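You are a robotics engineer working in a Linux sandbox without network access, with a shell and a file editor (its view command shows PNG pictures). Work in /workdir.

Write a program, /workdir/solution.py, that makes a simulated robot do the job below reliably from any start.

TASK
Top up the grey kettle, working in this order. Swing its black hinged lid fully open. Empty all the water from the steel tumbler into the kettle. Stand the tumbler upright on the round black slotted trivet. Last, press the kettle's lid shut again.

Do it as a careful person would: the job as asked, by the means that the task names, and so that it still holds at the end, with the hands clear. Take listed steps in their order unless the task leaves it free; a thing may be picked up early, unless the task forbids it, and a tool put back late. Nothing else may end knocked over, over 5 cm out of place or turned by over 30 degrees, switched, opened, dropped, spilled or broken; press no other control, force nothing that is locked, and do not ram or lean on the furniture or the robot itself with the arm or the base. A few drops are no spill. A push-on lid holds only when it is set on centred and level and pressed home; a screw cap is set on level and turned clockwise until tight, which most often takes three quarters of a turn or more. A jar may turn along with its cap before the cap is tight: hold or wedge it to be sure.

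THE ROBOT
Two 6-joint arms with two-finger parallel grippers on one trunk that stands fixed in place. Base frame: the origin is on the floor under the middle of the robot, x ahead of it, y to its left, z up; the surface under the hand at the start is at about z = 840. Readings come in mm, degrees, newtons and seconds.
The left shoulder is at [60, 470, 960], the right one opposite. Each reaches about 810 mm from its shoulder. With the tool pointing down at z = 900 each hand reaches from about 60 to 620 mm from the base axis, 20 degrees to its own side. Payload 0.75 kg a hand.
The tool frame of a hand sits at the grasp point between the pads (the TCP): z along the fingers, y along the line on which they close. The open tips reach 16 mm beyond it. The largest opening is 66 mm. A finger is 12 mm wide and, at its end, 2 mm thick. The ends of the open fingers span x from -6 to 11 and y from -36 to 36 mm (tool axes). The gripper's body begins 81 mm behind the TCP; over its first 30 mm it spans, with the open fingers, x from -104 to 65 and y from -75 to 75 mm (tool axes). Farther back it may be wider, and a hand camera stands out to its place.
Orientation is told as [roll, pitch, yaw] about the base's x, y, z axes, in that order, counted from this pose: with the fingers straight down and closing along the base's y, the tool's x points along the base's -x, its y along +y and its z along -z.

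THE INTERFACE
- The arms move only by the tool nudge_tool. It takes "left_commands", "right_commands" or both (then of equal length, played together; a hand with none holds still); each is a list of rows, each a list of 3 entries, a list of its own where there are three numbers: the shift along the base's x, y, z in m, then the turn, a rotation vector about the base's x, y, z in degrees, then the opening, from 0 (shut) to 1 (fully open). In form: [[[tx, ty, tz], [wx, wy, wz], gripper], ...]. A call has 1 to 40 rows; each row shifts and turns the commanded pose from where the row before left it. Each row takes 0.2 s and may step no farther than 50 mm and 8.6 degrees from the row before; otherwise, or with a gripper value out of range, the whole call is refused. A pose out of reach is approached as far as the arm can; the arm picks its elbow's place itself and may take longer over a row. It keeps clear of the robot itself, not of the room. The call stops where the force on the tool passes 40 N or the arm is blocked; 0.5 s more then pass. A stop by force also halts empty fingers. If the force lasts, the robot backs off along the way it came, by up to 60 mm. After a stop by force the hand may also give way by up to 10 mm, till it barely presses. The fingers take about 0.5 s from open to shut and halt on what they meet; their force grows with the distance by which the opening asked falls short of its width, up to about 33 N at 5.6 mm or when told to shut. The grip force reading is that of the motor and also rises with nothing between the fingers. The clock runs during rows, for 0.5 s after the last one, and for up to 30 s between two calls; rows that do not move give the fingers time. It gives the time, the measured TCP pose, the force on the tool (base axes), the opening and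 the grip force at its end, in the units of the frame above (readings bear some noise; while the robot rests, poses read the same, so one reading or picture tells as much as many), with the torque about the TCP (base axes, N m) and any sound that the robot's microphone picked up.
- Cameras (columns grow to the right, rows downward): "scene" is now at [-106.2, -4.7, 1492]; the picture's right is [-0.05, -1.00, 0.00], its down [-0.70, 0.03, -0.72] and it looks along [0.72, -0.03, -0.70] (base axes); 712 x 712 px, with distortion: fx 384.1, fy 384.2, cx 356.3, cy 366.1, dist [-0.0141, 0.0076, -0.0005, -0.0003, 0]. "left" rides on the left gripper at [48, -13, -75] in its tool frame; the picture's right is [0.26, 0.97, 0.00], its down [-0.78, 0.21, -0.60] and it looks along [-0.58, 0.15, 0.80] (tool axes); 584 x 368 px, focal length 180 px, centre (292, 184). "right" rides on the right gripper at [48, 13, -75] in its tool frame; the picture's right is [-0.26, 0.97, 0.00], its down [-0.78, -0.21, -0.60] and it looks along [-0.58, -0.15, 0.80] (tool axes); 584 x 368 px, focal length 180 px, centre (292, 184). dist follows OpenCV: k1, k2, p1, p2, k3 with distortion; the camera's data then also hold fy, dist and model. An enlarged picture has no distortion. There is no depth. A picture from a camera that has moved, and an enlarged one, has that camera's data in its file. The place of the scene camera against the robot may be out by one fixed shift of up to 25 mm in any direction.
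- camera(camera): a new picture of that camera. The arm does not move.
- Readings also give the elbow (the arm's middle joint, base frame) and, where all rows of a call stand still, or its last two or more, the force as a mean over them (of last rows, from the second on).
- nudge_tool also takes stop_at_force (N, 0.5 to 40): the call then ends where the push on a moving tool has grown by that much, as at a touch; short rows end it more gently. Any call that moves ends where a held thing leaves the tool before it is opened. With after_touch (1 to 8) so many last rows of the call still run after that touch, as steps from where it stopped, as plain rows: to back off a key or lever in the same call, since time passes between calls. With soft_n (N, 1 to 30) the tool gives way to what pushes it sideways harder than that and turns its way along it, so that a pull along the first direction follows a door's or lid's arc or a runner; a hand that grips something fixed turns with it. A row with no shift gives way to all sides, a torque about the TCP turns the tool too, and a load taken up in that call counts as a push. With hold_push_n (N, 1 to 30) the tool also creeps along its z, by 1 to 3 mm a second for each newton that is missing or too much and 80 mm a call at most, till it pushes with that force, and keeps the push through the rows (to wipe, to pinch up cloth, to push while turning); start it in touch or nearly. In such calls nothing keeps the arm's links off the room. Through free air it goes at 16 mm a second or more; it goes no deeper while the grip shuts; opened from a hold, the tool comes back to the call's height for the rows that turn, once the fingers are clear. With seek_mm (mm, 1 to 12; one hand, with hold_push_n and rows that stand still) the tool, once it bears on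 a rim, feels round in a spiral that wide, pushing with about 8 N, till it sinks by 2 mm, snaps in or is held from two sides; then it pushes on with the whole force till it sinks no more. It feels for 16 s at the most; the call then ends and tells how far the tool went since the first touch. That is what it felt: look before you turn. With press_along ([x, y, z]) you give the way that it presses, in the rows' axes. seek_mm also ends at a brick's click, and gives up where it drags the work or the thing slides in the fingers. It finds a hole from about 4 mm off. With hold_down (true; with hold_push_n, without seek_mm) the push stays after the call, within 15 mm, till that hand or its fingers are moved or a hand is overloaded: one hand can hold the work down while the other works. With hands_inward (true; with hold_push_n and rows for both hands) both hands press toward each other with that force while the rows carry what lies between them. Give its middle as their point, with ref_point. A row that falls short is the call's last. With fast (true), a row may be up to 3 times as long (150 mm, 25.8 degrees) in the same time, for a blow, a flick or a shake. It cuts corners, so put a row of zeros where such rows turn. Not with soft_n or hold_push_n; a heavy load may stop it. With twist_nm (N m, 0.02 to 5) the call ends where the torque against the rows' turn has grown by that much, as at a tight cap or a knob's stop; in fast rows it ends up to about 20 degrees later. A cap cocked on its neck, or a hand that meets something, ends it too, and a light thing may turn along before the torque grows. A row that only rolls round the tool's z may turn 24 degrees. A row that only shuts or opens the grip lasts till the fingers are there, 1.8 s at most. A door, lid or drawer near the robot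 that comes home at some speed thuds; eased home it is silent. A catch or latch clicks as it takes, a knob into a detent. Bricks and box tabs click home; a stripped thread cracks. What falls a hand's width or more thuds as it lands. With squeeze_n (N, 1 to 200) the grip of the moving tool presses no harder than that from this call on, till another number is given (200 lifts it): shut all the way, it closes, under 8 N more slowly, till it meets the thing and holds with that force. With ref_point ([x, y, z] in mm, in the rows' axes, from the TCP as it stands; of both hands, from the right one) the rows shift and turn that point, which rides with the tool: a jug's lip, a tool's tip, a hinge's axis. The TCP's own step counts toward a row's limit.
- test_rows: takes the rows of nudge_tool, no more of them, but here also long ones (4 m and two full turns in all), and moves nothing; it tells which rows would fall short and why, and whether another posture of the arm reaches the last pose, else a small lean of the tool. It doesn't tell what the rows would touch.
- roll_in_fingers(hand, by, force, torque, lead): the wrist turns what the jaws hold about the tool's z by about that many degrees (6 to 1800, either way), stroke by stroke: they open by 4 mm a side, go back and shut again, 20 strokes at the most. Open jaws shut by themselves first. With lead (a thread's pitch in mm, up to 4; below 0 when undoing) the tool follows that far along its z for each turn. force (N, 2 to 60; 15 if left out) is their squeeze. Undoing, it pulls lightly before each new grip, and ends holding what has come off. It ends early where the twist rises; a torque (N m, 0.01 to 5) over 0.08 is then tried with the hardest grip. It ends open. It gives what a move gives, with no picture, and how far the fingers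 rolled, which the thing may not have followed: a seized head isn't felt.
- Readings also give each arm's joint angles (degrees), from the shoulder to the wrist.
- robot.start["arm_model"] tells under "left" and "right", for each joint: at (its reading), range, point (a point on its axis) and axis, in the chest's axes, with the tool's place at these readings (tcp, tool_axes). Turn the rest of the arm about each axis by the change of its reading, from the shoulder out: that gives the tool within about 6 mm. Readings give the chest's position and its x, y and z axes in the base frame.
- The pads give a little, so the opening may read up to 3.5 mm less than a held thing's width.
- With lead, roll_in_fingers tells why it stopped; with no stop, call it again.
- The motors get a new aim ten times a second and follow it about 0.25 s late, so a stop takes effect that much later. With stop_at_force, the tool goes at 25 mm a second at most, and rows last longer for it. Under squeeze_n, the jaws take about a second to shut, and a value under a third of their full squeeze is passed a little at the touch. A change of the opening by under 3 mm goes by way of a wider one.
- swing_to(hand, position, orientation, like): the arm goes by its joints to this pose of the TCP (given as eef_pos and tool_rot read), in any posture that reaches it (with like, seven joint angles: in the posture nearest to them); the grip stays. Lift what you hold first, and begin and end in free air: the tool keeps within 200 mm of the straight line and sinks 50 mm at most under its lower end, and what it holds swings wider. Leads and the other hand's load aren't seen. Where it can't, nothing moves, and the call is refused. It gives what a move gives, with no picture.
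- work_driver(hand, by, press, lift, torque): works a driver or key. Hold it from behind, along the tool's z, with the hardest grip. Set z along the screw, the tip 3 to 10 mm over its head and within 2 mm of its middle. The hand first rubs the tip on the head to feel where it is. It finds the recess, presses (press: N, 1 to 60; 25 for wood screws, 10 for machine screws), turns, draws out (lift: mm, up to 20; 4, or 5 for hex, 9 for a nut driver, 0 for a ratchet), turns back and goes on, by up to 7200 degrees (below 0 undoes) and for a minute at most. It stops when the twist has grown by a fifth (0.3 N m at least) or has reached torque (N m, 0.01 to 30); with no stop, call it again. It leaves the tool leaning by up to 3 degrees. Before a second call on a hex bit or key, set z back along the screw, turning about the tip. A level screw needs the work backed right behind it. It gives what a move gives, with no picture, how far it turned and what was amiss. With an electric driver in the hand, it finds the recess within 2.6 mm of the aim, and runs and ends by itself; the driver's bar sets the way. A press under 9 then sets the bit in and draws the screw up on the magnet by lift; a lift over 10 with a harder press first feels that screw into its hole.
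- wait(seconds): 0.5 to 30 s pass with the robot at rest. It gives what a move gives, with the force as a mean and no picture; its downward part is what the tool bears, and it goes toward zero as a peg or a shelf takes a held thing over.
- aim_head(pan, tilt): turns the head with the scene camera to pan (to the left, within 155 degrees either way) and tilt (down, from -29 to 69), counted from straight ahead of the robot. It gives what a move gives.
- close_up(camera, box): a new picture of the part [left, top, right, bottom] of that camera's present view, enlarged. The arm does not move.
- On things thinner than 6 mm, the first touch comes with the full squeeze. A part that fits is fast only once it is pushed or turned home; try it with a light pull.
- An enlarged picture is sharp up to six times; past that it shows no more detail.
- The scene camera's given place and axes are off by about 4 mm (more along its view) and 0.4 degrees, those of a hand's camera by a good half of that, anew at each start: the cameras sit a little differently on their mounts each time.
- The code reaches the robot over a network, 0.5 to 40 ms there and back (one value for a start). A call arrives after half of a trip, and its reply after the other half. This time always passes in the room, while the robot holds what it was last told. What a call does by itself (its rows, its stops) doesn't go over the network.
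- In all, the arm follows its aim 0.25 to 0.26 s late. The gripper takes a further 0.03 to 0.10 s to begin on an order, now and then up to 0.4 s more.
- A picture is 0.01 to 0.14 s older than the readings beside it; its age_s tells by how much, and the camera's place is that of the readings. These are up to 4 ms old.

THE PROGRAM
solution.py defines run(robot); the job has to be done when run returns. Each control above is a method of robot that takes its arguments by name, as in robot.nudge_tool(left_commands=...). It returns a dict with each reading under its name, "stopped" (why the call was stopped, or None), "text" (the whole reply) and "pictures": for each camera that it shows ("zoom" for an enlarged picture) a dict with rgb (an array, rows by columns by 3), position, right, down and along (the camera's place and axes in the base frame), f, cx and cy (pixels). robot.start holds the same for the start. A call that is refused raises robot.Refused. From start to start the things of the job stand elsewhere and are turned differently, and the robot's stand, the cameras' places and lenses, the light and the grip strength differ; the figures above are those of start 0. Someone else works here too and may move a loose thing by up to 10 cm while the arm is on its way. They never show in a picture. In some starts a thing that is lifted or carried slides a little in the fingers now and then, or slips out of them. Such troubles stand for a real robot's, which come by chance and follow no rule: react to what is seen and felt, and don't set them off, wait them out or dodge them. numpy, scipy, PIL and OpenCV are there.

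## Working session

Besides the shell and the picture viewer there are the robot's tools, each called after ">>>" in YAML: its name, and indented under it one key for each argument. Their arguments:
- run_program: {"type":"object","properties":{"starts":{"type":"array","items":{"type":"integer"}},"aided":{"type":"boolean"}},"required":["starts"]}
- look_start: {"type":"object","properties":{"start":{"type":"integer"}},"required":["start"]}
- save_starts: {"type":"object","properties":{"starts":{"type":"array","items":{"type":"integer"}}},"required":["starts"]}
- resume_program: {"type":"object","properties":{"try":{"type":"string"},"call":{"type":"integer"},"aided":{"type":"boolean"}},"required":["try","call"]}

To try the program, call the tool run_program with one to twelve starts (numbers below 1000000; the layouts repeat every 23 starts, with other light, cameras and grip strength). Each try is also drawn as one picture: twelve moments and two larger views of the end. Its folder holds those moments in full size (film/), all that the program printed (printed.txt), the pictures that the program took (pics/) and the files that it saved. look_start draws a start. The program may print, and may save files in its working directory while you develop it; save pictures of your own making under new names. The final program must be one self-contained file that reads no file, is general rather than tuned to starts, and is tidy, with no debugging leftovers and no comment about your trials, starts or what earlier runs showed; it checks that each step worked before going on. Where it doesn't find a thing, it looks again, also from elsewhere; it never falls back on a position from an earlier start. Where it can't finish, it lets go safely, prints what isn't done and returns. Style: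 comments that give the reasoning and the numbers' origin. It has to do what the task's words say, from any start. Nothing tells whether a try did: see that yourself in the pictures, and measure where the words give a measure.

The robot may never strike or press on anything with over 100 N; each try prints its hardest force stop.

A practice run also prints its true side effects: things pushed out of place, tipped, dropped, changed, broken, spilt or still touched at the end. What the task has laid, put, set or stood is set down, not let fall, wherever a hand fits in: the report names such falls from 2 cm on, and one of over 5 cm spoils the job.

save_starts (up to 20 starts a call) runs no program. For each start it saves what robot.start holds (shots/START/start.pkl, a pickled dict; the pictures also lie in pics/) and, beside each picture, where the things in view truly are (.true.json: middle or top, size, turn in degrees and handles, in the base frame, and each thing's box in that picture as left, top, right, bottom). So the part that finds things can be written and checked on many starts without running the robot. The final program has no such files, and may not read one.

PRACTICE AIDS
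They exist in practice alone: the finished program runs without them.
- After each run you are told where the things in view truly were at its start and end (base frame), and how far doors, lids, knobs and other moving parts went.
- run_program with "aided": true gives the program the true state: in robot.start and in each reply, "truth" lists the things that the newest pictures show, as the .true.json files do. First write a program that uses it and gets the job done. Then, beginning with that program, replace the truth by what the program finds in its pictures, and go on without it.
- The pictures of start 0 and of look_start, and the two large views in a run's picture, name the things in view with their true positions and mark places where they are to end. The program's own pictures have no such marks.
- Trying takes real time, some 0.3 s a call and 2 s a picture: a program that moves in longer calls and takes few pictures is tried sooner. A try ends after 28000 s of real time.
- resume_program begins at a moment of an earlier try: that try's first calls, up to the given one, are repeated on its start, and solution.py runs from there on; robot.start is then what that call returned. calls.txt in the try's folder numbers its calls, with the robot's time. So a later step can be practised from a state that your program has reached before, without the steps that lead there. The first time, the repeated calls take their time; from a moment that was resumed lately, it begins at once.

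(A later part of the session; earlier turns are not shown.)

```bash
cd /workdir && cat src/50_plans.py
```

```text
# ------------------------------------------------------------------ plans
# A plan is chosen from many candidate paths at once. Their poses are arrays whose first axis
# runs along the path and whose second runs over the candidates.

def strain(q):
    """How ill a joint path suits the arm; infinite where it cannot be followed.

    A stretched arm is the least exact, a folded one comes near its own base, and a roll that
    races ahead of the other joints tells of a path close by the wrist's singular posture.
    """
    step = abs(np.diff(q, axis=0)).max((0, -1), initial=0)
    cost = ((np.maximum(65 - q[..., 2].min(0), 0) / 15) ** 2
            + (np.maximum(q[..., 2].max(0) - 145, 0) / 10) ** 2
            + (np.maximum(step - 8, 0) / 6) ** 2)
    return np.where(in_range(q).all(0) & (step < 22), cost, np.inf)


def best(cost, spare):
    """The index and total cost of the best candidate that has room, or (None, inf).

    spare(indices) gives how many mm those candidates have beyond what they need. That is the
    slow part, so it is asked in order of cost until no better candidate can follow.
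    """
    order = np.argsort(cost)[:np.isfinite(cost).sum()]
    winner, lowest = None, np.inf
    for first in range(0, len(order), 20):
        some = order[first:first + 20]
        if cost[some[0]] >= lowest:
            break
        room = spare(some)
        total = np.where(room > 0, cost[some] + (np.maximum(12 - room, 0) / 6) ** 2, np.inf)
        if total.min() < lowest:
            winner, lowest = some[total.argmin()], total.min()
    return winner, lowest


def gap(arm, q, body, things, floor=COUNTER):
    """The least distance along each joint path from the forearm, and from the body (points
    in tool axes), to the things and to the floor."""
    elbow, wrist, tcp, tool = arm.links(q)
    hand = placed(body, tcp, tool)
    forearm = np.stack([wrist + share * (elbow - wrist) for share in (0, 0.15, 0.3, 0.5, 0.7)], -2)
    least = hand[..., 2].min((0, -1)) - floor
    for thing in things:
        least = np.minimum(least, thing.distance(hand).min((0, -1)))
        least = np.minimum(least, thing.distance(forearm).min((0, -1)) - 40)
    return least


def free_path(arm, goal, body, things):
    """Postures that lead from where the arm is to the goal with room for the body, or None.

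    The way is straight in the joints if that is clear. Else, near one end or both, the arm is
    drawn up and back, and swung aside at the waist.
    """
    options = np.split(np.array(choices(*[[0, 0.3], [0, 0.3, 0.6, 1], [0, -12, 12]] * 2)), 2)
    vias = []
    for here, there, (share, rise, aside) in zip((arm.q, goal), (goal, arm.q), options):
        via = here + share[:, None] * (there - here)
        via[:, 0] += aside
        via[:, 1:3] += rise[:, None] * ([-28, 85] - via[:, 1:3])
        vias.append(via)
    q = finer([arm.q + 0 * vias[0], *vias, goal + 0 * vias[0]], 10)
    length = norm(np.diff(arm.links(q)[2], axis=0)).sum(0) + abs(np.diff(q, axis=0)).max(-1).sum(0)
    # The moving arm strays by up to 15 mm. Next to its ends the way may have less room.
    ends = [min(22, gap(arm, end[None, None], body, things)[0] - 5) for end in (arm.q, goal)]
    parts = (slice(0, 5), ends[0]), (slice(5, -5), 22), (slice(-5, None), ends[1])
    index, _ = best(length / 100 + options[0][0] + options[1][0], lambda some: np.min(
        [gap(arm, q[part, some], body, things) - needed for part, needed in parts], 0))
    return None if index is None else q[10::10, index]


class KnobPinch:
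    """A pinch on the lid's knob that rides with the lid between shut and open.

    In the lid's axes the fingers close level, along the heading `turn`, and the tool leans
    by `lean` about that line. A rigid pinch leaves the light kettle at rest, so the lean
    changes on the way, by `swivel`, only where the arm could not follow otherwise.
    """

    POINT = np.array([3.0, 0, 6])           # the middle of the pads, in tool axes
    WIDTH = 46.0                            # opening that leaves 11 mm on each side of the knob
    BACK = 60.0                             # how far off the hand waits

    def __init__(self, arm, turn, lean, swivel, cost=0.0):
        self.arm, self.turn, self.lean, self.swivel, self.cost = arm, turn, lean, swivel, cost

    def pose(self, kettle, lid, back=0.0):
        lean = self.lean + self.swivel * lid / kettle.OPEN
        tool = kettle.lid_axes(lid) @ rot_z(self.turn) @ rot_y(180 + lean)
        return kettle.on_lid(kettle.KNOB, lid) - apply(tool, self.POINT + vec(0, 0, back)), tool

    def lid_at(self, kettle, tcp):
        """The lid's angle at which the pinch is nearest to this TCP."""
        lids = np.arange(0, kettle.OPEN + 0.1, 0.5)
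        return lids[norm(self.pose(kettle, lids)[0] - tcp).argmin()]

    @classmethod
    def plan(cls, arm, kettle, closing):
        lids = np.r_[0, 0, np.linspace(0, kettle.OPEN + 2, 16), [kettle.OPEN] * 2]
        backs = np.r_[cls.BACK, cls.BACK / 2, np.zeros(16), cls.BACK / 2, cls.BACK]
        lids, backs = [column[::-1 if closing else 1, None] for column in (lids, backs)]
        turn, lean, end = choices(np.arange(0, 360, 10), *[np.arange(-80, 81, 10)] * 2)
        tcps, tools = cls(arm, turn, lean, end - lean).pose(kettle, lids, backs)
        # A swivel about any line but the hinge's twists the kettle as well.
        twist = abs(end - lean) / 25 * (1 + abs(sin(turn))) + (lean / 72) ** 6 + (end / 72) ** 6
        body = hand_points(cls.WIDTH)

        def spare(some):
            points = placed(body, tcps[:, some], tools[:, some])
            to_lid = [kettle.to_lid(at, lid, knob=False) for at, lid in zip(points, lids[:, 0])]
            # The fingers are meant to come near the lid; the rest keeps farther off.
            room = np.minimum(to_lid, kettle.to_body(points)) - np.where(body[:, 2] > -60, -6, 5)
            return np.where(np.min(to_lid, (0, 2)) > 0, room.min((0, 2)), 0)

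        index, cost = best(strain(arm.joint_path(tcps, tools)) + twist, spare)
        return None if index is None else cls(arm, turn[index], lean[index], (end - lean)[index], cost)


class FingerLift:
    """Works the lid with the lower of the open fingers, where the hinge is on the far side
    and the knob swings out of reach.

    The finger dips into the spout, gets its pad under the lid's front edge and lifts. To shut
    the lid, the upper finger draws its top edge forward, and it comes down on the lower one.
    """

    # Waypoints: the lid's angle, the lower fingertip's x on the lid and its height over the
    # lid's underside, the tool's pitch and the opening. The pad is steep in the spout, which
    # is only 34 mm long.
    OPENS = dict(
        near=[[0, 50, 70, 62, 66], [0, 47, 22, 62, 66], [0, 47, -6, 62, 66]],
        swing=[[0, 47, -6, 62, 66], [0, 37, -6, 62, 66], [5, 35, -6, 52, 66],
               [10, 32, -4, 42, 66], [20, 24, 0, 30, 66], [30, 20, 2, 25, 66],
               [45, 20, 2, 22, 66], [60, 20, 2, 18, 66], [78, 20, 2, 15, 66]],
        off=[[82, 20, 2, 15, 66], [82, 20, -50, 15, 66]])
    SHUTS = dict(
        near=[[82, 80, -30, 50, 42], [82, 40, -10, 50, 42], [82, 10, -8, 50, 42]],
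        swing=[[82, 10, -8, 50, 42], [76, 3, -8, 50, 42], [68, 3, -8, 50, 42],
               [60, 10, -4, 45, 42], [45, 18, 0, 35, 42], [35, 20, 2, 28, 66],
               [20, 26, 0, 32, 66], [12, 33, -3, 42, 66], [6, 37, -4, 52, 66]],
        off=[[6, 37, -4, 52, 66], [3, 50, 2, 58, 66], [0, 56, 70, 62, 66]])

    def __init__(self, arm, side, turn, swerve, cost=0.0):
        self.arm, self.side, self.turn, self.swerve, self.cost = arm, side, turn, swerve, cost

    def pose(self, kettle, table):
        """The tool heads for the hinge, but for `turn` at first and `swerve` more when open."""
        lid, x, z, pitch, opening = np.moveaxis(table, -1, 0)
        heading = kettle.heading + 180 + self.turn + self.swerve * lid / kettle.OPEN
        tool = rot_z(heading) @ rot_y(90 + pitch) @ rot_z(90 * self.side)
        tip = vec(3, -self.side * opening / 2, 16)
        return kettle.on_lid(vec(x, 0, kettle.LID_UNDER + z), lid) - apply(tool, tip), tool

    @classmethod
    def plan(cls, arm, kettle, closing):
        table = finer(np.vstack(list((cls.SHUTS if closing else cls.OPENS).values())), 2)[:, None]
        side, turn, swerve = choices([-1, 1], [-20, -10, 0, 10, 20], np.arange(-30, 31, 10))
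        q = arm.joint_path(*cls(arm, side, turn, swerve).pose(kettle, table))
        # Its margins are smaller than those of a pinch on the knob, so it counts as dearer.
        cost = strain(q) + 3.5 + (turn / 15) ** 2 + ((turn + swerve) / 35) ** 2
        index = cost.argmin()
        return cls(arm, side[index], turn[index], swerve[index], cost[index]) if cost[index] < np.inf else None


class Press:
    """The shut fingertips on top of the lid's knob."""

    TOP = Kettle.KNOB + 7 * UP
    WAIT = 45.0                             # how high over it the hand waits

    def __init__(self, arm, pitch, slant, cost=0.0):
        self.arm, self.pitch, self.slant, self.cost = arm, pitch, slant, cost

    def pose(self, kettle, up):
        tool = self.arm.axes(kettle.place, self.pitch + 0.0 * up, self.slant)
        # What touches is the lowest corner of the tips.
        return kettle.world(self.TOP) + vec(0, 0, up) - apply(tool, [8, 0, 16]), tool

    @classmethod
    def plan(cls, arm, kettle):
        pitch, slant = choices(np.arange(25, 86, 10), [-30, -15, 0, 15, 30])
        q = arm.joint_path(*cls(arm, pitch, slant).pose(kettle, np.array([[cls.WAIT], [20], [-8]])))
        cost = strain(q) + ((85 - pitch) / 50) ** 2 + (slant / 30) ** 2
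        index, cost = best(cost, lambda some: gap(arm, q[:, some], np.vstack(HAND_PARTS), [kettle]) - 8)
        return None if index is None else cls(arm, pitch[index], slant[index], cost)


class Hold:
    """How the tumbler sits in the fingers: its foot and its axes, in the tool's axes.

    It tapers from 76 to 55 mm and the hand opens 66 mm, so it is taken from the side and low
    down. The tool is pitched so that the hand camera under it clears the counter.
    """

    def __init__(self, depth=7.0, height=37.0, pitch=31.0, aside=0.0):
        """The TCP is so far past the tumbler's axis, above its foot and to its side."""
        self.numbers = np.array([depth, height, pitch, aside])
        self.axes = inv(rot_y(90 + pitch))
        self.foot = apply(self.axes, -vec(depth, aside, height))

    def for_standing(self):
        """After a slide the hand camera may hang lower than the tumbler's foot. The hand must
        then pitch more, and set the tumbler down leaning by a few degrees."""
        hold = self
        while ((np.vstack(HAND_PARTS) - hold.foot) @ hold.axes)[:, 2].min() < 6:
            hold = Hold(*hold.numbers + [0, 0, 1, 0])
        return hold

    def pose(self, foot, axes):
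        """The hand's pose that gives the tumbler this one."""
        tool = axes @ self.axes.T
        return foot - apply(tool, self.foot), tool

    def tumbler(self, tcp, tool):
        return Tumbler(*(tcp + apply(tool, self.foot)).T, tool @ self.axes)

    def body(self):
        return np.vstack([hand_points(60), placed(Tumbler.points(), self.foot, self.axes)])


def bearing(arm, point):
    return atan2(point[..., 1] - arm.base[1], point[..., 0] - arm.base[0])


class Stand:
    """The hand's way to and from a tumbler that stands at a place, along a heading."""

    # Waypoints: how far back along the heading and how far up.
    SIDEWAYS = np.array([[85.0, 70], [70, 0], [35, 0], [0, 0]])
    LIFT = 55.0

    def __init__(self, arm, place, heading, cost=0.0):
        self.arm, self.place, self.heading, self.cost = arm, place, heading, cost

    def pose(self, hold, back, up):
        axes = rot_z(self.heading + 0.0 * (back + up))
        return hold.pose(self.place + apply(axes, vec(-back, 0, up)), axes)

    def away(self, hold):
        """The poses from above the place down to it and away from the tumbler."""
        return self.pose(hold, *np.vstack([[0, self.LIFT], self.SIDEWAYS[::-1]]).T)

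    def lifted(self, hold):
        """The joint readings after picking up."""
        back, up = finer(np.vstack([self.SIDEWAYS, [0, self.LIFT]]), 3).T
        return self.arm.joint_path(*self.pose(hold, back, up))[-1]

    @classmethod
    def plans(cls, arm, place, hold, things):
        """The ways that have room among the things, best first."""
        back, up = finer(np.vstack([cls.SIDEWAYS, [0, cls.LIFT]]), 3).T[..., None]
        slant = np.r_[0.0, np.outer(np.arange(12, 90, 12), [-1, 1]).ravel()]
        heading = bearing(arm, place) + slant
        q = arm.joint_path(*cls(arm, place, heading).pose(hold, back, up))
        room = gap(arm, q, hand_points(OPENING), things, floor=-np.inf) - 6
        cost = strain(q) + (slant / 45) ** 2 + (np.maximum(25 - room, 0) / 12) ** 2
        cost[room < 0] = np.inf
        return [cls(arm, place, heading[i], cost[i]) for i in np.argsort(cost) if cost[i] < np.inf]


@functools.cache
def headroom(margin=19, cell=4, half=65):
    """For each cell round an open kettle, the height from which on a point keeps the margin
    from it. The margin covers 5 mm of calibration error and 10 mm of sag."""
    kettle, cells = Kettle(0, 0, 0, Kettle.OPEN), cell * np.arange(-half, half + 1)
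    heights = np.full((len(cells),) * 2, float(margin))
    for z in range(margin, 340, 3):
        heights[kettle.distance(vec(cells[:, None], cells, COUNTER + z)) < margin] = z + 3

    def lookup(points):
        i, j = np.moveaxis(np.clip(points[..., :2] / cell + half + 0.5, 0, 2 * half).astype(int), -1, 0)
        return heights[i, j]

    return lookup


class Pour:
    """Tips the tumbler over the kettle, as low as the rim and the open lid allow.

    The hand heads along `heading` at first and the tumbler tips toward `way`; both turn by
    `drift` as it tips. From the first drop on, the stream's middle stays at the point `aim`.
    The half-full tumbler starts to pour at 55 degrees and is empty before 100.
    """

    TILTS = np.array([0.0, 12, 24, 35, 45, 54, 63, 72, 81, 90, 99, 108])
    FLOWING = 45.0
    # The middle of what the open lid leaves free, and places up to 18 mm from the axis.
    AIMS = np.array([[6.0, 0, 0], [20, 0, 0], [13, 14, 0], [13, -14, 0], [0, 18, 0], [0, -18, 0]])

    def __init__(self, arm, heading, way, drift, aim, heights=None, cost=0.0):
        self.arm, self.heading, self.way, self.drift = arm, heading, way, drift
        self.aim, self.heights, self.cost = aim, heights, cost

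    def tumbler(self, kettle, tilt, height):
        """The tumbler's foot and axes at this tilt, with its lip so high above the rim."""
        way = rot_z(self.way + self.drift * tilt / self.TILTS[-1])
        # The stream is thrown 22 mm in a fall of 80 mm, and the last drops fall straight.
        short = apply(way, vec(1.2 * np.sqrt(height), 0, 0))
        # Before the water flows the tumbler keeps nearer to the arm, which saves reach.
        back = vec(45 * np.maximum(1 - tilt / self.FLOWING, 0), 0, 0)
        lip = (kettle.world(self.aim + vec(0, 0, kettle.RIM + height)) - short
               - apply(rot_z(bearing(self.arm, kettle.place)), back))
        tipped = way @ rot_y(tilt)
        return (lip - apply(tipped, [Tumbler.RIM_RADIUS, 0, Tumbler.HEIGHT]),
                tipped @ rot_z(self.heading - self.way))

    def poses(self, kettle, hold, tilts):
        return hold.pose(*self.tumbler(kettle, tilts, np.interp(tilts, self.TILTS, self.heights)))

    @classmethod
    def plans(cls, arm, kettle, hold):
        """The best few ways to pour with this arm, best first."""
        slant, aside, side, drift, aim = choices(np.arange(-60, 61, 10), np.arange(45, 121, 15),
                                                 [-1, 1], [-25, 0, 25], range(len(cls.AIMS)))
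        heading = bearing(arm, kettle.place) + slant
        every = cls(arm, heading, heading + side * aside, drift, cls.AIMS[aim.astype(int)])
        # Only those are worked out that the arm can follow at a usual height.
        tilts, body = cls.TILTS[:, None], hold.body()
        usual = np.interp(tilts, [0, 54, 108], [120, 50, 35])
        kept = strain(arm.joint_path(*hold.pose(*every.tumbler(kettle, tilts, usual)))) < np.inf
        kept |= strain(arm.joint_path(*hold.pose(*every.tumbler(kettle, tilts, usual + 100)))) < np.inf
        slant, aside, drift, aim = slant[kept], aside[kept], drift[kept], aim[kept]
        every = cls(arm, every.heading[kept], every.way[kept], drift, every.aim[kept])
        heights = np.empty((len(tilts), kept.sum()))
        for row, tilt in zip(heights, tilts):
            tcps, tools = hold.pose(*every.tumbler(kettle, tilt, 60.0))
            points = placed(body, (tcps - kettle.place) @ kettle.axes, kettle.axes.T @ tools)
            row[:] = np.maximum(60 + (headroom()(points) - points[..., 2]).max(-1), 25)
        # The height changes by 1.6 mm a degree at most, which is about that of tipping in place.
        heights = (heights - 1.6 * abs(tilts - tilts.T)[..., None]).max(1)
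        q = arm.joint_path(*hold.pose(*every.tumbler(kettle, tilts, heights)))
        fall = heights[5:10].mean(0)
        # Tipped sideways the tumbler lies on one finger; tipped forward it may swivel.
        cost = (strain(q) + (fall / 70) ** 2 + (slant / 60) ** 2 + cos(aside) ** 2
                + (drift / 40) ** 2 + 0.8 * (aim > 0))
        plans = []
        while len(plans) < 3:
            i, total = best(cost, lambda some: gap(arm, q[:, some], body, [kettle]) - 5)
            if i is None:
                break
            plans.append(cls(arm, every.heading[i], every.way[i], drift[i], every.aim[i], heights[:, i], total))
            cost[(abs(slant - slant[i]) < 15) & (abs(wrap(every.way - every.way[i])) < 60)] = np.inf
        return plans


def level_path(arm, q, hold, onward, things):
    """A joint path from q that carries the tumbler upright to the first of the hand's poses
    `onward`, in a posture from which the rest of them can be followed. Gives it and its cost.

    The tumbler swings about the arm's waist, higher than the dishes on the counter. The
    hand's slant against the arm changes early or late, so as to get round or squarely
    through the wrist's straight posture.
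    """
    def polar(tcp, tool):
        tumbler = hold.tumbler(tcp, tool)
        foot, axes, turn = tumbler.place, tumbler.axes, bearing(arm, tumbler.place)
        return np.array([turn, norm((foot - arm.base)[:2]), foot[2],
                         wrap(atan2(axes[1, 0], axes[0, 0]) - turn)])

    start, end = polar(*arm.links(q)[2:]), polar(onward[0][0], onward[1][0])
    high, far = max(start[2], end[2], COUNTER + 130), max(start[1], end[1])
    slants = [start[3], 0, end[3]]
    z, radius, first, last, early, late = choices(
        [COUNTER + 130, high, high + 60], [min(start[1], end[1]), far, min(far, 480)],
        slants, slants, [0, 1], [0, 1])
    way = [start, [*start[:3], np.where(early, first, start[3])], [start[0], radius, z, first],
           [end[0], radius, z, last], [*end[:3], np.where(late, last, end[3])], end]
    way = [np.stack(np.broadcast_arrays(*point, z)[:4], -1) for point in way]
    turn, radius, z, slant = np.moveaxis(finer(way, 14), -1, 0)
    feet = vec(arm.base[0] + radius * cos(turn), arm.base[1] + radius * sin(turn), z)
    paths = arm.joint_path(*hold.pose(feet, rot_z(turn + slant)), near=q)
    rest = arm.joint_path(*[np.repeat(part[:, None], paths.shape[1], 1) for part in onward], near=paths[-1])
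    length = norm(np.diff(feet, axis=0)).sum(0) + 3 * abs(np.diff(slant, axis=0)).sum(0)
    cost = strain(paths) + length / 400 + np.where(strain(rest) < np.inf, 0, np.inf)
    body = hold.body()
    # Next to its ends the way cannot have more room than they have.
    needed = min(25, *[gap(arm, paths[i][None, :1], body, things)[0] - 6 for i in (0, -1)])
    index, cost = best(cost, lambda some: 2 * (gap(arm, paths[::2, some], body, things) - needed))
    return (None if index is None else paths[:, index]), cost
```

```bash
cd /workdir && cat src/60_eyes.py dev/devkit.py dev/stub.py
```

```text
# ------------------------------------------------------------------ eyes

class Edges:
    """The way in which edges run at each pixel of a view, to match outlines against.

    Only an edge's direction counts, not its contrast, which varies with the light and with
    what the steel mirrors. The counter's speckles run every way and add up to nothing.
    """

    def __init__(self, view, solids):
        self.view = view
        log = np.log(cv2.GaussianBlur(view.rgb.astype(np.float32), (0, 0), 1.0) + 12)
        # Brightness and greenness: the black things differ from the counter mostly in tint.
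        dy, dx = np.gradient(log @ np.float32([[1 / 3, -1], [1 / 3, 2], [1 / 3, -1]]), axis=(0, 1))
        xx, yy, xy = [(a * b).sum(2) for a, b in ((dx, dx), (dy, dy), (dx, dy))]
        free = np.ones(xx.shape, np.float32)
        for points in solids:
            corners = view.pixel(points[view.depth(points) > 5]).astype(np.int32)
            if len(corners):
                cv2.fillConvexPoly(free, cv2.convexHull(corners), 0)
        # Cosine and sine of twice the direction; they fade out at the grain's 4 % a pixel.
        strength = xx + yy + 0.04 ** 2
        field = np.dstack([(yy - xx) / strength * free, -2 * xy / strength * free, free])
        self.blurred = functools.cache(lambda blur: cv2.GaussianBlur(field, (0, 0), blur))

    def match(self, curves, blur):
        """How many pieces of an outline lie on edges, and how many are in view. With the edges
        blurred by some mm, a rough guess matches too."""
        pixels = [self.view.pixel(curve) for curve in curves]
        middle = np.concatenate([p[..., 1:, :] + p[..., :-1, :] for p in pixels], -2) / 2 - 0.5
        dx, dy = np.nan_to_num(np.concatenate([np.diff(p, axis=-2) for p in pixels], -2)).T
        scale = self.view.focal / max(np.median(self.view.depth(curves[0])), 50)
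        found = cv2.remap(self.blurred(round(max(blur * scale, 0.7), 1)),
                          np.nan_to_num(middle, nan=-9).astype(np.float32).reshape(-1, len(dx), 2),
                          None, cv2.INTER_LINEAR).reshape(middle.shape[:-1] + (3,)).T
        along = (found[0] * (dx ** 2 - dy ** 2) + found[1] * 2 * dx * dy) / (dx ** 2 + dy ** 2 + 1e-9)
        return along.sum(0), found[2].sum(0)

    def score(self, thing, blur, rough=False):
        return self.match(thing.outline(self.view.position, rough), blur)[0]

    def quality(self, thing):
        """The share of the outline in view that lies on edges; None if too little is in view."""
        curves = thing.outline(self.view.position)
        matched, in_view = self.match(curves, 0.6)
        return matched / in_view if in_view > 0.27 * np.isfinite(np.vstack(curves)[:, 0]).sum() else None

    def fitted(self, thing, rough=False):
        """The thing shifted along the counter to where it matches best, within some 12 mm."""
        def score(shifts, blur):
            return self.score(thing.shifted(*shifts), blur, rough)

        shifts = np.array(choices(*[np.arange(-12, 13, 1.5)] * 2))
        return thing.shifted(*refine(score, shifts[:, score(shifts, 1).argmax()], (0.7, 0.3)))

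    def grain(self, points):
        """How far the edges at a 2-d array of points all run one way, from 0 to 1."""
        total = self.view.sample(self.blurred(2.0), points).sum((0, 1))
        return norm(total[:2]) / max(total[2], 1)


def refine(score, guess, sizes=(3, 1.5, 0.7, 0.3)):
    """Climb to the best score(guesses, blur) near a guess, in ever finer steps. A degree moves
    the outlines by about a millimetre, so all numbers take the same steps."""
    steps = np.array(choices(*[[0, -1, 1]] * len(guess)))
    for size in sizes:
        for _ in range(6):
            index = score(guess[:, None] + size * steps, max(size, 0.6)).argmax()
            guess = guess + size * steps[:, index]
            if index == 0:
                break
    return guess


class Eyes:
    def __init__(self, robot, arms, calibration):
        self.robot, self.arms, self.calibration = robot, arms, calibration
        self.scene = View.of(robot.start["pictures"]["scene"])

    # -- pictures

    def picture(self, arm):
        return View.of(self.robot.camera(camera=arm.side)["pictures"][arm.side])

    def enlarged(self, camera, wide, point, reach):
        """The part of a camera's wide view that shows so many mm round a point."""
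        size = np.array(wide.rgb.shape[1::-1])
        half = min(reach * wide.focal / max(wide.depth(point), 50), size.min() / 2 - 1)
        middle = np.clip(wide.pixel(point), half, size - half)
        box = np.r_[middle - half, middle + half].astype(int).tolist()
        return View.of(self.robot.close_up(camera=camera, box=box)["pictures"]["zoom"])

    def counter(self):
        """Sharp pictures of the counter within the arms' reach, from the camera as it is told."""
        return [self.enlarged("scene", self.scene, vec(450, y, COUNTER), 330) for y in (250, -250)]

    def edges(self, told, owner=None, hidden=()):
        """The edges in a picture of the scene camera, or of the owner's hand camera, but for
        what the arms and the hidden things cover."""
        solids = [thing.hull() for thing in hidden]
        for arm in self.arms:
            elbow, wrist, tcp, tool = arm.links(arm.q)
            parts = fingers(arm.opening) + ([] if arm is owner else HAND_PARTS)
            solids += [placed(part * [1.1, 1.05, 1], tcp, tool) for part in parts]
            if arm is not owner:
                joint = box_points(*[(-35, 35)] * 3, 100)
                solids += [np.vstack([elbow + joint, end + joint]) for end in (wrist, arm.base)]
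        return Edges(owner.true_view(told, owner.reading) if owner
                     else told.moved(self.calibration.errors[:6]), solids)

    def held(self):
        return [arm.hold.tumbler(*arm.pose()) for arm in self.arms if arm.hold]

    # -- things

    def survey(self, owner=None):
        """Take in the whole workplace with the scene camera or the owner's hand camera.

        Gives a function find(make, hidden), where make(x, y) gives the thing sought at a place.
        It is tried all over the arms' reach, and the best places are looked at closely.
        """
        camera, wide = (owner.side, self.picture(owner)) if owner else ("scene", self.scene)
        picture = wide if owner else self.enlarged(camera, wide, vec(470, -40, 900), 520)

        def find(make, hidden):
            whole = self.edges(picture, owner, hidden)
            xs, ys = np.arange(190.0, 740, 5), np.arange(-520.0, 500, 5)
            scores = np.array([whole.score(make(x, ys), 2.5, rough=True) for x in xs])
            winner, highest = None, make(0, 0).GOOD
            for _ in range(4):
                i, j = np.unravel_index(scores.argmax(), scores.shape)
                scores[max(i - 6, 0):i + 7, max(j - 6, 0):j + 7] = -np.inf
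                thing = make(xs[i], ys[j])
                edges = self.edges(self.enlarged(camera, wide, *thing.window()), owner, hidden)
                thing, quality = self.examine(edges, edges.fitted(thing, rough=True))
                if quality > highest:
                    winner, highest = thing, quality
                if highest > thing.GOOD + 0.1:
                    break
            return winner

        return find

    def examine(self, edges, thing):
        """Look closely at a thing that is about here. Gives it and how well it matches."""
        # Bowls and pots have rims like the trivet's. Their grain is below 0.3; slats give 0.35 to 0.8.
        if isinstance(thing, Trivet) and edges.grain(thing.slats()) < 0.3:
            return thing, 0
        if isinstance(thing, Kettle):
            thing = self.turn_kettle(edges, *thing.place[:2])
        return thing, edges.quality(thing) or 0

    def turn_kettle(self, edges, x, y):
        """Find the heading and the lid's angle of a kettle that stands about here."""
        def score(guesses, blur):
            return edges.score(Kettle(*guesses), blur)

        # The lid rests only shut or beyond 75 degrees; from anywhere between it falls shut.
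        fits = []
        for lid in (1, Kettle.OPEN - 2):
            guesses = np.array(choices([x], [y], np.arange(0, 360, 4), [lid]))
            # Edges run side by side here, so a fit may catch on a wrong one: several are tried.
            fits += [refine(score, guesses[:, i], sizes) for i in np.argsort(-score(guesses, 2))[:2]
                     for sizes in ((3, 1.5, 0.7, 0.3), (1.2, 0.7, 0.3))]
        # An open lid has the longer outline, of which some ten pieces match by chance.
        return Kettle(*max(fits, key=lambda fit: score(fit, 0.6) - 10 * (fit[3] > 20)))

    def follow(self, thing, arm=None):
        """A thing as it is seen now, or None if it is not where it was.

        The scene camera tells, unless an arm is in its way. This arm's own camera shares the
        errors of its hand, in height too, so it has the last word where it sees the thing well.
        """
        far = self.edges(self.enlarged("scene", self.scene, *thing.window()), None, self.held())
        seen = far.fitted(thing)
        quality = far.quality(seen)
        if quality is not None:
            if quality < thing.GOOD:
                return None
            thing = seen
        if arm:
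            near = self.edges(self.picture(arm), arm)
            # The small cost of a shift holds the thing in place where its outline tells little.
            seen = thing.shifted(*refine(lambda shift, blur: near.score(thing.shifted(*shift), blur)
                                         - 0.1 * norm(shift.T) ** 2, np.zeros(3)))
            close_quality = near.quality(seen)
            if close_quality is not None and close_quality > 0.5:
                return seen
            if close_quality is not None and quality is None:
                return None
        return thing

    def in_hand(self, arm):
        """How the tumbler sits in the fingers now; as before, where too little of it shows.
        It can slide between the pads and swivel about the line on which they close."""
        pose, last = arm.pose(), arm.hold.numbers
        edges = self.edges(self.enlarged("scene", self.scene, *arm.hold.tumbler(*pose).window()))

        def score(guesses, blur):
            change = norm((guesses.T - last) * [1, 1, 1, 3])
            return edges.score(Hold(*guesses).tumbler(*pose), blur) - 0.3 * change

        guesses = last[:, None] + choices(np.arange(-15, 16, 3), *[np.arange(-24, 25, 3)] * 2, [0])
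        hold = Hold(*refine(score, guesses[:, score(guesses, 2.5).argmax()], (1.5, 0.7, 0.3)))
        return hold if (edges.quality(hold.tumbler(*pose)) or 0) > 0.42 else arm.hold

    def bare_places(self, things):
        """Places between the arms where a tumbler can stand."""
        room = cv2.distanceTransform(self.calibration.bare.astype(np.uint8), cv2.DIST_L2, 3) * CELL
        places = GRID[::20, ::20][room[::20, ::20] > 45]
        places = places[(abs(places[:, 0] - 360) < 90) & (abs(places[:, 1]) < 190)]
        return places[np.min([thing.distance(places + 30 * UP) for thing in things], 0) > 75]

# ---- development only
import pickle, sys, time
_log=open('log.txt','w') if __name__=='<run_path>' else sys.stdout
np.set_printoptions(precision=1,suppress=True,linewidth=200)
def log(*a): print(*a,file=_log,flush=True)
def zoom(robot,wide,X,half):
    c=wide.pixel(np.asarray(X,float)); h=min(half*wide.focal/wide.depth(np.asarray(X,float)),355); c=np.clip(c,h,712-h)
    r=robot.close_up(camera='scene',box=[int(c[0]-h),int(c[1]-h),int(c[0]+h),int(c[1]+h)])
    zoom.truth=r.get('truth'); return View.of(r['pictures']['zoom'])
def truth(t):
    T={}
    for o in t: T.setdefault(o['name'],{}).update(o)
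    return T
def calibrate_dev(robot,sides=SIDES,poses=None):
    arms=[Arm(robot,s) for s in SIDES]; cal=Calibration(arms); wide=View.of(robot.start['pictures']['scene']); T=truth(robot.start['truth'])
    hull=lambda c,r,top: np.vstack([ring(r,COUNTER,24),ring(r,top,24)])+[c[0],c[1],0]
    cal.make_map([zoom(robot,wide,[450,y,840],330) for y in (250,-250)],[hull(T['kettle lid']['centre'],88,1040),hull(T['steel tumbler']['centre'],45,937),hull(T['trivet']['top'],100,860)])
    for arm in arms:
        if arm.side not in sides: continue
        for x,y,z,pitch,slant,roll in poses or [(330,330,1150,90,0,0),(320,200,1170,70,25,-40),(300,100,1180,55,0,60),(300,100,1180,55,0,-60),(310,200,1170,60,-30,0),(260,330,1020,55,0,0)]:
            p=np.array([x,-arm.sign*y,z],float); st=arm.follow([arm.joints(p,arm.axes(p,pitch,-arm.sign*slant,-arm.sign*roll))],pace=(40,8))
            log(arm.side,st,arm.q,arm.pose()[0]-p,cal.sight(arm))
        arm.follow([arm.home],pace=(40,8))
    t=time.time(); log('misfit',cal.solve(),time.time()-t); log(np.round(cal.errors,2).tolist())
    return arms,cal,wide,T
def true_kettle(T):
    l=T['kettle lid']; ax=np.array(l['axis'],float); y=T['kettle']['yaw']; h=vec(cos(y),sin(y),0); o=np.array(l['pivot'])-61.5*h
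    return Kettle(o[0],o[1],y+180,l['now'])
def state(tag,arm):
    T=truth(arm.reply.get('truth') or [])
    g=lambda n,k:T.get(n,{}).get(k)
    extra={k:v for k,v in arm.reply.items() if not any(k.startswith(s) for s in('left','right','chest','head','time','text','truth','pictures')) and v is not None}
    log(tag,'t',arm.reply['time'],'tcp',arm.pose()[0],'F',arm.force,'open',arm.opening,arm.reply[arm.side+'_grasp_force'],'lid',g('kettle lid','now'),'kettle',g('kettle','centre'),g('kettle','yaw'),g('kettle','tilt'),'cup',g('steel tumbler','centre'),g('steel tumbler','tilt'),extra)

class Spy:
    """Wraps the robot: logs stops, sounds and jumps of the things."""
    def __init__(s,robot): s.robot=robot; s.start=robot.start; s.Refused=robot.Refused; s.T=truth(robot.start.get('truth') or []); s.n=0; s.last=robot.start
    def __getattr__(s,name):
        def call(**k):
            r=getattr(s.robot,name)(**k); s.n+=1; T=truth(r.get('truth') or [])
            if 'left_eef_pos' in r: s.last=r
            if r.get('stopped') or r.get('heard'): log('   !',s.n,name,r.get('stopped'),r.get('heard'),r.get('left_force'),r.get('right_force'))
            for n in ('kettle','steel tumbler','trivet'):
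                if n in T and 'centre' in T[n] and 'centre' in s.T.get(n,{}):
                    d=np.subtract(T[n]['centre'],s.T[n]['centre']); near=min(norm(np.subtract(s.last[a+'_eef_pos'],T[n]['centre'])) for a in SIDES)
                    if norm(d)>3 and not(n=='steel tumbler' and near<45): log('   ! moved',s.n,name,n,d,'yaw',s.T[n]['yaw'],T[n]['yaw'],'nearest tcp',round(near),'t',r.get('time'))
            for n in T: s.T.setdefault(n,{}).update(T[n])
            return r
        return call

# ---- truth-fed eyes that record a dataset
RECORD=[]
class Eyes:
    def __init__(s,robot,arms,cal):
        s.robot,s.arms,s.cal=robot,arms,cal; s.wide=View.of(robot.start['pictures']['scene'])
    def shot(s,tag,X,half,hold=None,arm=None,camera=None):
        if camera: s.robot.camera(camera=camera)
        else: zoom(s.robot,s.wide,X,half)
        RECORD.append(dict(tag=tag,call=s.robot.n,T=pickle.loads(pickle.dumps(s.robot.T)),errors=s.cal.errors.copy(),readings=[a.reading for a in s.arms],openings=[a.opening for a in s.arms],
            hold=hold and (hold.foot,hold.axes),arm=arm and arm.side,camera=camera))
        pickle.dump(RECORD,open('record.pkl','wb'))
    def counter(s): return [zoom(s.robot,s.wide,[450,y,840],330) for y in (250,-250)]
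    def get(s,kind):
        T=s.robot.T
        if kind is Kettle: return true_kettle(T)
        if kind is Trivet: return Trivet(*T['trivet']['top'][:2])
        c=T['steel tumbler']['centre']; return Tumbler(c[0],c[1],COUNTER if c[2]<897 else COUNTER+18)
    def find_kettle(s):
        s.shot('survey',[470,-70,900],470); k=s.get(Kettle); s.shot('find kettle',k.place+140*UP,200); return k
    def find_trivet(s): return s.get(Trivet)
    def find_tumbler(s):
        k=s.get(Tumbler); s.shot('find tumbler',k.place+50*UP,130); return k
    def follow(s,thing):
        s.shot('follow '+type(thing).__name__,thing.hull().mean(0),200 if isinstance(thing,Kettle) else 130)
        for a in s.arms:
            if abs(a.q-a.home).max()>3: s.shot('follow '+type(thing).__name__,None,None,arm=a,camera=a.side)
        return s.get(type(thing))
    def in_hand(s,arm,hold):
        f,A=hold.tumbler(*arm.pose()); s.shot('hand',f+A@[0,0,48.5],130,hold,arm); s.shot('hand',None,None,hold,arm,arm.side)
        t=s.robot.T['steel tumbler']; d=t['centre']-(f+A@[0,0,48.5]); log('   in hand: off',A.T@d,'tilt',round(acos(A[2,2]),1),t['tilt'],'open',arm.opening,'q',arm.q)
        return hold
    def bare_places(s,things):
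        g=vec(*choices(np.arange(280,441,40),np.arange(-160,161,40)),COUNTER)
        return g[np.min([t.distance(g+30*UP) for t in things],0)>75]

def traced(name):
    f=getattr(Job,name)
    def g(self,*a,**k):
        t=time.time()
        def short(x):
            if hasattr(x,'cost'): return type(x).__name__+str({k:(v.side if k=='arm' else np.round(v,1).tolist()) for k,v in vars(x).items()})
            return x if isinstance(x,(str,bool)) else ''
        log('>',name,*[short(x) for x in a],'call',self.robot.n,'t',self.robot.last['time'])
        try: r=f(self,*a,**k)
        except Exception as e:
            log('< ',name,'raised',repr(e)); raise
        T=self.robot.T; log('< ',name,short(r),'lid',T['kettle lid']['now'],'kettle',T['kettle']['centre'],T['kettle']['yaw'],T['kettle']['tilt'],'cup',T['steel tumbler']['centre'],T['steel tumbler']['tilt'],'trivet',T['trivet']['top'],'real',round(time.time()-t,1))
        return r
    setattr(Job,name,g)
for n in 'calibrate swing_by_knob swing_by_edge shut_lid lower pick_up put_down pass_over fetch empty_tumbler'.split(): traced(n)
_follow=Arm.follow
def follow(self,path,*a,**k):
    r=_follow(self,path,*a,**k); d=self.q-path[-1]; e=self.pose()[0]-self.links(np.asarray(path[-1]))[2]
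    if abs(d).max()>4 or norm(e)>10: log('   ! off the path',self.side,'q',self.q,'meant',path[-1],'tcp error',e,'call',self.robot.n)
    return r
Arm.follow=follow
_solve=Calibration.solve
def solve(self):
    n=len(self.sightings); _solve(self); log('   sightings',n,[self.count(a) for a in self.arms],'misfit',[round(float(np.median(abs(m))),2) for m in self.misfits(self.errors)],np.round(self.errors,2).tolist())
Calibration.solve=solve
_run=run
def run(robot):
    _run(Spy(robot))
```

```bash
cd /workdir && cat src/80_job.py
```

```text
# ------------------------------------------------------------------ the job

def cheapest(plans, what):
    plans = [plan for plan in plans if plan]
    if not plans:
        raise Trouble("neither arm can " + what)
    return min(plans, key=lambda plan: plan.cost)


class Job:
    # The left arm's postures for the calibration. They turn every joint far both ways, and
    # show the hand camera much of the counter from above the things on it.
    POSTURES = np.array([[-27.0, -8, 82, 0, 106, 0], [-57, -4, 79, 0, 71, 60],
                         [-57, -4, 79, 0, 71, -60], [-35, -44, 141, 0, 49, 0],
                         [-26, -36, 124, -137, -48, -115], [7, -6, 106, -97, 66, -104],
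                         [7, 29, 52, -70, 113, -12], [8, 9, 76, 7, 55, 148],
                         [-44, 18, 51, 72, 103, 140], [-62, 12, 59, 138, -58, 86],
                         [2, -5, 100, 105, -83, 128]])
    # Its posture for a look at the middle of the counter with the hand camera, from 400 mm up.
    LOOKOUT = np.array([-50.0, -8, 74, 0, 100, 180])

    def __init__(self, robot):
        self.robot = robot
        self.arms = [Arm(robot, side) for side in SIDES]
        self.calibration = Calibration(self.arms)
        self.eyes = Eyes(robot, self.arms, self.calibration)
        self.kettle = self.tumbler = self.trivet = None
        self.full = True

    @property
    def holder(self):
        return next((arm for arm in self.arms if arm.hold), None)

    # -- looking

    def things(self):
        """What stands on the counter, as last seen."""
        return [thing for thing in (self.kettle, self.trivet, None if self.holder else self.tumbler)
                if thing]

    def spot(self, names, owner=None):
        """Look for these things with one camera. Gives the names of those that it misses."""
        def tumbler(x, y):
            return Tumbler(x, y, self.trivet.level(x, y) if self.trivet else COUNTER)

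        find, missing = self.eyes.survey(owner), []
        for name in names:
            # The kettle's rim looks like the trivet and its handle like the tumbler.
            hidden = self.eyes.held() + ([self.kettle] if self.kettle and name != "kettle" else [])
            thing = find(dict(kettle=Kettle, trivet=Trivet, tumbler=tumbler)[name], hidden)
            if thing:
                setattr(self, name, thing)
            else:
                missing.append(name)
        return missing

    def look(self):
        """Find all the things anew, with the hands out of the way. What the scene camera
        misses is looked for from above, with the hand cameras."""
        self.park()
        missing = self.spot(["kettle", "trivet"] + ([] if self.holder else ["tumbler"]))
        for arm in self.arms:
            if missing and not arm.hold:
                self.travel(arm, arm.like_left(self.LOOKOUT))
                missing = self.spot(missing, arm)
                self.park()
        if missing:
            raise Setback("not found: " + ", ".join(missing))

    def confirm(self, name, arm=None):
        """See that a thing is still where it was planned for; someone may have moved it."""
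        before = getattr(self, name)
        now = self.eyes.follow(before, arm)
        if now is None:
            self.spot([name])               # so that the arm gets round it on its way back
            if name == "kettle":
                self.kettle.lid = before.lid
            raise Setback(f"the {name} is not where it was")
        setattr(self, name, now)

    # -- moving

    def travel(self, arm, goal):
        """Go to these joint readings, round the things, with no water in the hand."""
        body = arm.hold.body() if arm.hold else hand_points(OPENING)
        path = free_path(arm, goal, body, self.things())
        if path is None:
            raise Setback(f"the {arm.side} arm has no free way")
        arm.swing(path)

    def park(self):
        for arm in self.arms:
            if arm.hold:
                self.carry(arm.hold.pose(arm.shoulder + [[380, 0, 40]], np.eye(3)[None]))
            elif abs(arm.q - arm.home).max() > 3:
                self.travel(arm, arm.home)

    def calibrate(self):
        self.look()
        if not self.calibration.sightings:
            self.calibration.make_map(self.eyes.counter(), [thing.hull() for thing in self.things()])
        # Seven postures settle an arm's errors. If too few serve, they are tried turned aside.
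        for turn, arm in itertools.product((0, -10, 10), self.arms):
            for posture in self.POSTURES if self.calibration.count(arm) < 7 else []:
                goal = arm.like_left(posture + [turn, 0, 0, 0, 0, 0])
                path = free_path(arm, goal, hand_points(OPENING), self.things())
                if path is not None:
                    arm.swing(path)
                    arm.take(self.robot.wait(seconds=1))    # the joints creep on for a moment
                    self.calibration.sight(arm)
            self.park()
        self.calibration.solve()
        if min(self.calibration.count(arm) for arm in self.arms) < 5:
            raise Trouble("the hand cameras do not find the counter's pattern")
        self.look()

    # -- the lid

    def swing_lid(self, closing):
        if self.holder:
            self.set_aside(self.holder)
        plans = [way.plan(arm, self.kettle, closing) for arm in self.arms
                 for way in (KnobPinch, FingerLift)]
        plan = cheapest(plans, "work the lid")
        (self.swing_by_knob if isinstance(plan, KnobPinch) else self.swing_by_edge)(plan, closing)
        self.look()

    def swing_by_knob(self, pinch, closing):
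        arm, lid = pinch.arm, self.kettle.lid
        arm.set_grip(pinch.WIDTH)
        self.travel(arm, arm.joints(*pinch.pose(self.kettle, lid, pinch.BACK)))
        self.confirm("kettle", arm)
        kettle = self.kettle
        try:
            for backs, pace in (([40, 20, 15], (15, 4)), ([7, 0], (6, 4))):
                arm.move(pinch.pose(kettle, np.full(len(backs), lid), np.array(backs)), pace)
                arm.settle(*pinch.pose(kettle, lid, backs[-1]))
            # A light pinch lets the knob turn a little in it, and tugs less at the kettle.
            arm.set_grip(0, squeeze_n=6)
            if not 17 < arm.opening < 29:
                raise Setback("the fingers missed the knob")
            # The arc starts from where the hand has truly got to.
            (tcp, tool), (meant_tcp, meant_tool) = arm.pose(), pinch.pose(kettle, lid)
            shift, turn = meant_tool.T @ (tcp - meant_tcp), meant_tool.T @ tool
            stages = [np.linspace(lid, 4, 14), [0.0]] if closing else [np.linspace(lid, 78, 14), [81.0], [83.0]]
            for stage, lids in enumerate(stages):
                tcps, tools = pinch.pose(kettle, np.array(lids))
                try:
                    arm.move((tcps + apply(tools, shift), tools @ turn), (5, 3), stage > 0)
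                finally:
                    lid = pinch.lid_at(kettle, arm.pose()[0] - arm.pose()[1] @ turn.T @ shift)
        finally:
            arm.set_grip(pinch.WIDTH)
            kettle.lid = lid
            arm.move(pinch.pose(kettle, np.full(3, lid), np.array([20, 40, pinch.BACK])), (10, 4))

    def swing_by_edge(self, lift, closing):
        arm, tables = lift.arm, lift.SHUTS if closing else lift.OPENS
        near, swing, off = [np.array(table, float) for table in tables.values()]
        arm.set_grip(near[0, 4])
        self.travel(arm, arm.joints(*lift.pose(self.kettle, near[0])))
        self.confirm("kettle", arm)
        kettle = self.kettle
        for rows, pace in ((near[:2], (15, 4)), (near[1:], (5, 3))):
            arm.move(lift.pose(kettle, finer(rows, 3)), pace)
            arm.settle(*lift.pose(kettle, rows[-1]))
        if not closing:
            swing = np.vstack([swing, swing[-1] + [4, 0, 0, 0, 0], swing[-1] + [7, 0, 0, 0, 0]])
        for rows in zip(swing, swing[1:]):
            arm.grip = rows[1][4] / OPENING
            arm.move(lift.pose(kettle, finer(rows, 2)[1:]), (4, 3), touching=True)
        kettle.lid = off[-1, 0]
        arm.move(lift.pose(kettle, finer(off, 3)[1:]), (6, 3), touching=True)

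    def open_lid(self):
        # The lid's angle is seen to a degree, but only to three where the lid faces the camera.
        for short in (1.5, 3, 4):
            if self.kettle.lid > self.kettle.OPEN - short:
                return
            self.swing_lid(closing=False)
        raise Setback("the lid is not fully open")

    def shut_lid(self):
        if self.kettle.lid > 10:
            self.swing_lid(closing=True)
        if self.kettle.lid > 10:
            raise Setback("the lid is still open")
        press = cheapest([Press.plan(arm, self.kettle) for arm in self.arms], "press the lid")
        arm = press.arm
        arm.set_grip(0)
        self.travel(arm, arm.joints(*press.pose(self.kettle, press.WAIT)))
        self.confirm("kettle")
        try:
            pressed = self.lower(arm, lambda up: press.pose(self.kettle, up))
        finally:
            arm.move(press.pose(self.kettle, np.array([press.WAIT])), (10, 4), touching=True)
        self.look()
        if not pressed or self.kettle.lid > 3:
            raise Setback("the lid is not pressed home")

    def lower(self, arm, pose):
        """Go down through pose(up) till something bears the hand. Gives whether it does.

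        The force reading is mostly friction, so a touch shows better in the hand's staying
        behind its aim. The arm is soft: 6 mm behind is a push of about 5 N.
        """
        arm.move(pose(np.array([14.0])), (10, 4))
        arm.settle(*pose(14.0))
        for up in np.arange(6.0, -20, -4):
            arm.move(pose(np.array([up])), (5, 4), touching=True)
            if arm.pose()[0][2] - pose(up)[0][2] > 6:
                return True
        return False

    # -- the tumbler

    def stands(self, arm, place, hold):
        under = self.trivet.level(*place[:2]) > COUNTER
        return Stand.plans(arm, place, hold, [self.kettle] + ([] if under else [self.trivet]))[:4]

    def on_trivet(self):
        return self.trivet.place + Trivet.HEIGHT * UP

    def check_hold(self, arm):
        """See that the tumbler is still in the hand, and how it sits there."""
        if not arm.grips_tumbler():
            arm.hold, arm.load = None, 0.0
            raise Setback("the tumbler has slipped out of the hand")
        arm.hold = self.eyes.in_hand(arm)

    def pick_up(self, stand):
        arm, hold = stand.arm, Hold()
        arm.set_grip(OPENING)
        self.travel(arm, arm.joints(*stand.pose(hold, *stand.SIDEWAYS[0])))
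        self.confirm("tumbler")
        stand.place = self.tumbler.place
        arm.move(stand.pose(hold, np.array([78, 70]), np.array([35, 4])), (15, 4))
        arm.settle(*stand.pose(hold, 70, 0))
        self.confirm("tumbler", arm)
        stand.place = self.tumbler.place
        try:
            arm.move(stand.pose(hold, np.array([60, 50, 42]), 0), (8, 4))
            arm.settle(*stand.pose(hold, 42, 0))
            arm.move(stand.pose(hold, np.array([30, 15, 0]), 0), (5, 4))
            arm.set_grip(0, squeeze_n=30)
            if not arm.grips_tumbler():
                raise Setback("the fingers missed the tumbler")
        except Setback:
            self.let_go(stand, hold)
            raise
        arm.hold, arm.load = hold, 0.2 if self.full else 0.08
        arm.move(stand.pose(hold, 0, np.array([15, 35, stand.LIFT])), (6, 4))
        self.check_hold(arm)

    def let_go(self, stand, hold):
        arm = stand.arm
        arm.relax()
        arm.set_grip(OPENING)
        arm.hold, arm.load = None, 0.0
        arm.move(stand.pose(hold, np.array([20, 45, 70, 85]), np.array([0, 0, 5, 70])), (8, 4))

    def carry(self, onward):
        """Bring the tumbler to the first of these poses of the hand."""
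        arm = self.holder
        path, _ = level_path(arm, arm.q, arm.hold, onward, self.things())
        if path is not None:
            arm.follow(path, (20, 4))
        elif self.full:
            raise Setback("there is no level way for the tumbler")
        else:
            self.travel(arm, arm.joints(onward[0][0], onward[1][0]))
        self.check_hold(arm)

    def put_down(self, stand):
        arm = stand.arm
        self.carry(stand.away(arm.hold))
        if stand.place[2] > COUNTER:
            self.confirm("trivet")
            stand.place = self.on_trivet()
        hold = arm.hold.for_standing()
        if not self.lower(arm, lambda up: stand.pose(hold, 0, up)):
            arm.move(stand.pose(hold, 0, np.array([stand.LIFT])), (10, 4))
            raise Setback("nothing bears the tumbler")
        self.tumbler = Tumbler(*stand.place)
        self.let_go(stand, hold)
        self.look()

    def route(self, uses, onward):
        """The cheapest of the uses that the tumbler can be brought to, with the way to pick it
        up for that (None if it is in the hand). onward(use, hold) gives a use's poses."""
        hold = self.holder.hold if self.holder else Hold()
        pairs = [(use.cost, None, use) for use in uses if use.arm.hold]
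        for arm in [] if self.holder else self.arms:
            pairs += [(stand.cost + use.cost, stand, use)
                      for stand in self.stands(arm, self.tumbler.place, hold)
                      for use in uses if use.arm is arm]
        winner, lowest = None, np.inf
        for cost, stand, use in sorted(pairs, key=lambda pair: pair[0]):
            if cost + 1 >= lowest:
                break
            q = stand.lifted(hold) if stand else use.arm.q
            if self.full:
                cost += level_path(use.arm, q, hold, onward(use, hold), [self.kettle, self.trivet])[1]
            if cost < lowest:
                winner, lowest = (stand, use), cost
        return winner

    def set_aside(self, giver, taker=None):
        """Stand the tumbler on bare counter, where the taker or else the giver can take it."""
        uses = []
        for place in self.eyes.bare_places([self.kettle, self.trivet]):
            takes = self.stands(taker or giver, place, Hold())
            for stand in self.stands(giver, place, giver.hold or Hold())[:2] if takes else []:
                stand.cost += takes[0].cost
                uses.append(stand)
        route = self.route(sorted(uses, key=lambda use: use.cost)[:8], Stand.away)
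        if not route:
            raise Trouble("there is no place to stand the tumbler meanwhile")
        if route[0]:
            self.pick_up(route[0])
        self.put_down(route[1])

    def fetch(self, plans, onward):
        """Get the tumbler into a hand that can do one of plans(arm, hold). Gives that plan."""
        for _ in range(2):
            uses = [use for arm in self.arms for use in plans(arm, arm.hold or Hold())]
            route = self.route(uses, onward)
            if route and route[0]:
                self.pick_up(route[0])
                route = self.route(plans(self.holder, self.holder.hold), onward)
            if route:
                return route[1]
            taker = cheapest(uses, "bring the tumbler there").arm
            self.set_aside(self.holder or self.arms[taker is self.arms[0]], taker)
        raise Setback("the tumbler could not be fetched")

    def empty_tumbler(self):
        def plans(arm, hold):
            pours = Pour.plans(arm, self.kettle, hold)
            # An arm that cannot reach the trivet afterwards has to pass the tumbler on.
            puts = [stand.cost for stand in self.stands(arm, self.on_trivet(), hold)]
            for pour in pours:
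                pour.cost += min(puts + [4])
            return pours

        def onward(pour, hold):
            return pour.poses(self.kettle, hold, pour.TILTS)

        def tilt():
            return acos(arm.hold.tumbler(*arm.pose()).axes[2, 2])

        def tip(start, end, pace):
            arm.move(pour.poses(kettle, arm.hold, np.linspace(start, end, 12)), pace)

        if self.kettle.lid < 70:
            self.open_lid()
        pour = self.fetch(plans, onward)
        arm = self.holder
        self.carry(onward(pour, arm.hold))
        self.confirm("kettle")
        kettle = self.kettle
        try:
            tip(0, pour.FLOWING, (12, 4))
            self.check_hold(arm)
            self.confirm("kettle")
            arm.settle(*pour.poses(kettle, arm.hold, pour.FLOWING), within=2)
            # Tipped by 8 degrees a second, it gives a thin stream that does not splash.
            tip(pour.FLOWING, 75, (6, 1.6))
            arm.load = 0.12
            tip(75, pour.TILTS[-1], (8, 2))
            arm.load = 0.08
            arm.take(self.robot.wait(seconds=2))
            self.check_hold(arm)
            # Its wall flares outward, so no water can stay once its axis is past level.
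            if tilt() < 98:
                raise Setback("the tumbler has not tipped far enough")
            self.full = False
        finally:
            if arm.hold:
                tip(tilt(), 0, (14, 4))

    def stand_tumbler(self):
        def stands():
            return not self.holder and norm(self.tumbler.place - self.on_trivet()) < 35

        if not stands():
            self.put_down(self.fetch(lambda arm, hold: self.stands(arm, self.on_trivet(), hold), Stand.away))
        if not stands():
            raise Setback("the tumbler does not stand on the trivet")

    # -- the whole

    def do(self, step):
        """Do a step, and after a setback look again and try anew."""
        for attempt in range(6):
            try:
                if attempt:
                    self.look()
                return step()
            except Setback as setback:
                print("Setback:", setback)
        raise Trouble("too many setbacks")

    def withdraw(self):
        """Stand the tumbler down if it is in a hand, and take the hands away."""
        try:
            if self.holder:
                self.set_aside(self.holder)
            self.park()
        except (Trouble, self.robot.Refused) as trouble:
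            print("The hands are not clear:", trouble)


def run(robot):
    job = Job(robot)
    steps = [(job.calibrate, "finding the things"), (job.open_lid, "opening the lid"),
             (job.empty_tumbler, "emptying the tumbler into the kettle"),
             (job.stand_tumbler, "standing the tumbler on the trivet"),
             (job.shut_lid, "pressing the lid shut")]
    for index, (step, _) in enumerate(steps):
        try:
            job.do(step)
        except (Trouble, robot.Refused) as trouble:
            print(f"Stopped: {trouble}. Not done:", ", ".join(name for _, name in steps[index:]))
            job.withdraw()
            return
    print("Done.")
```

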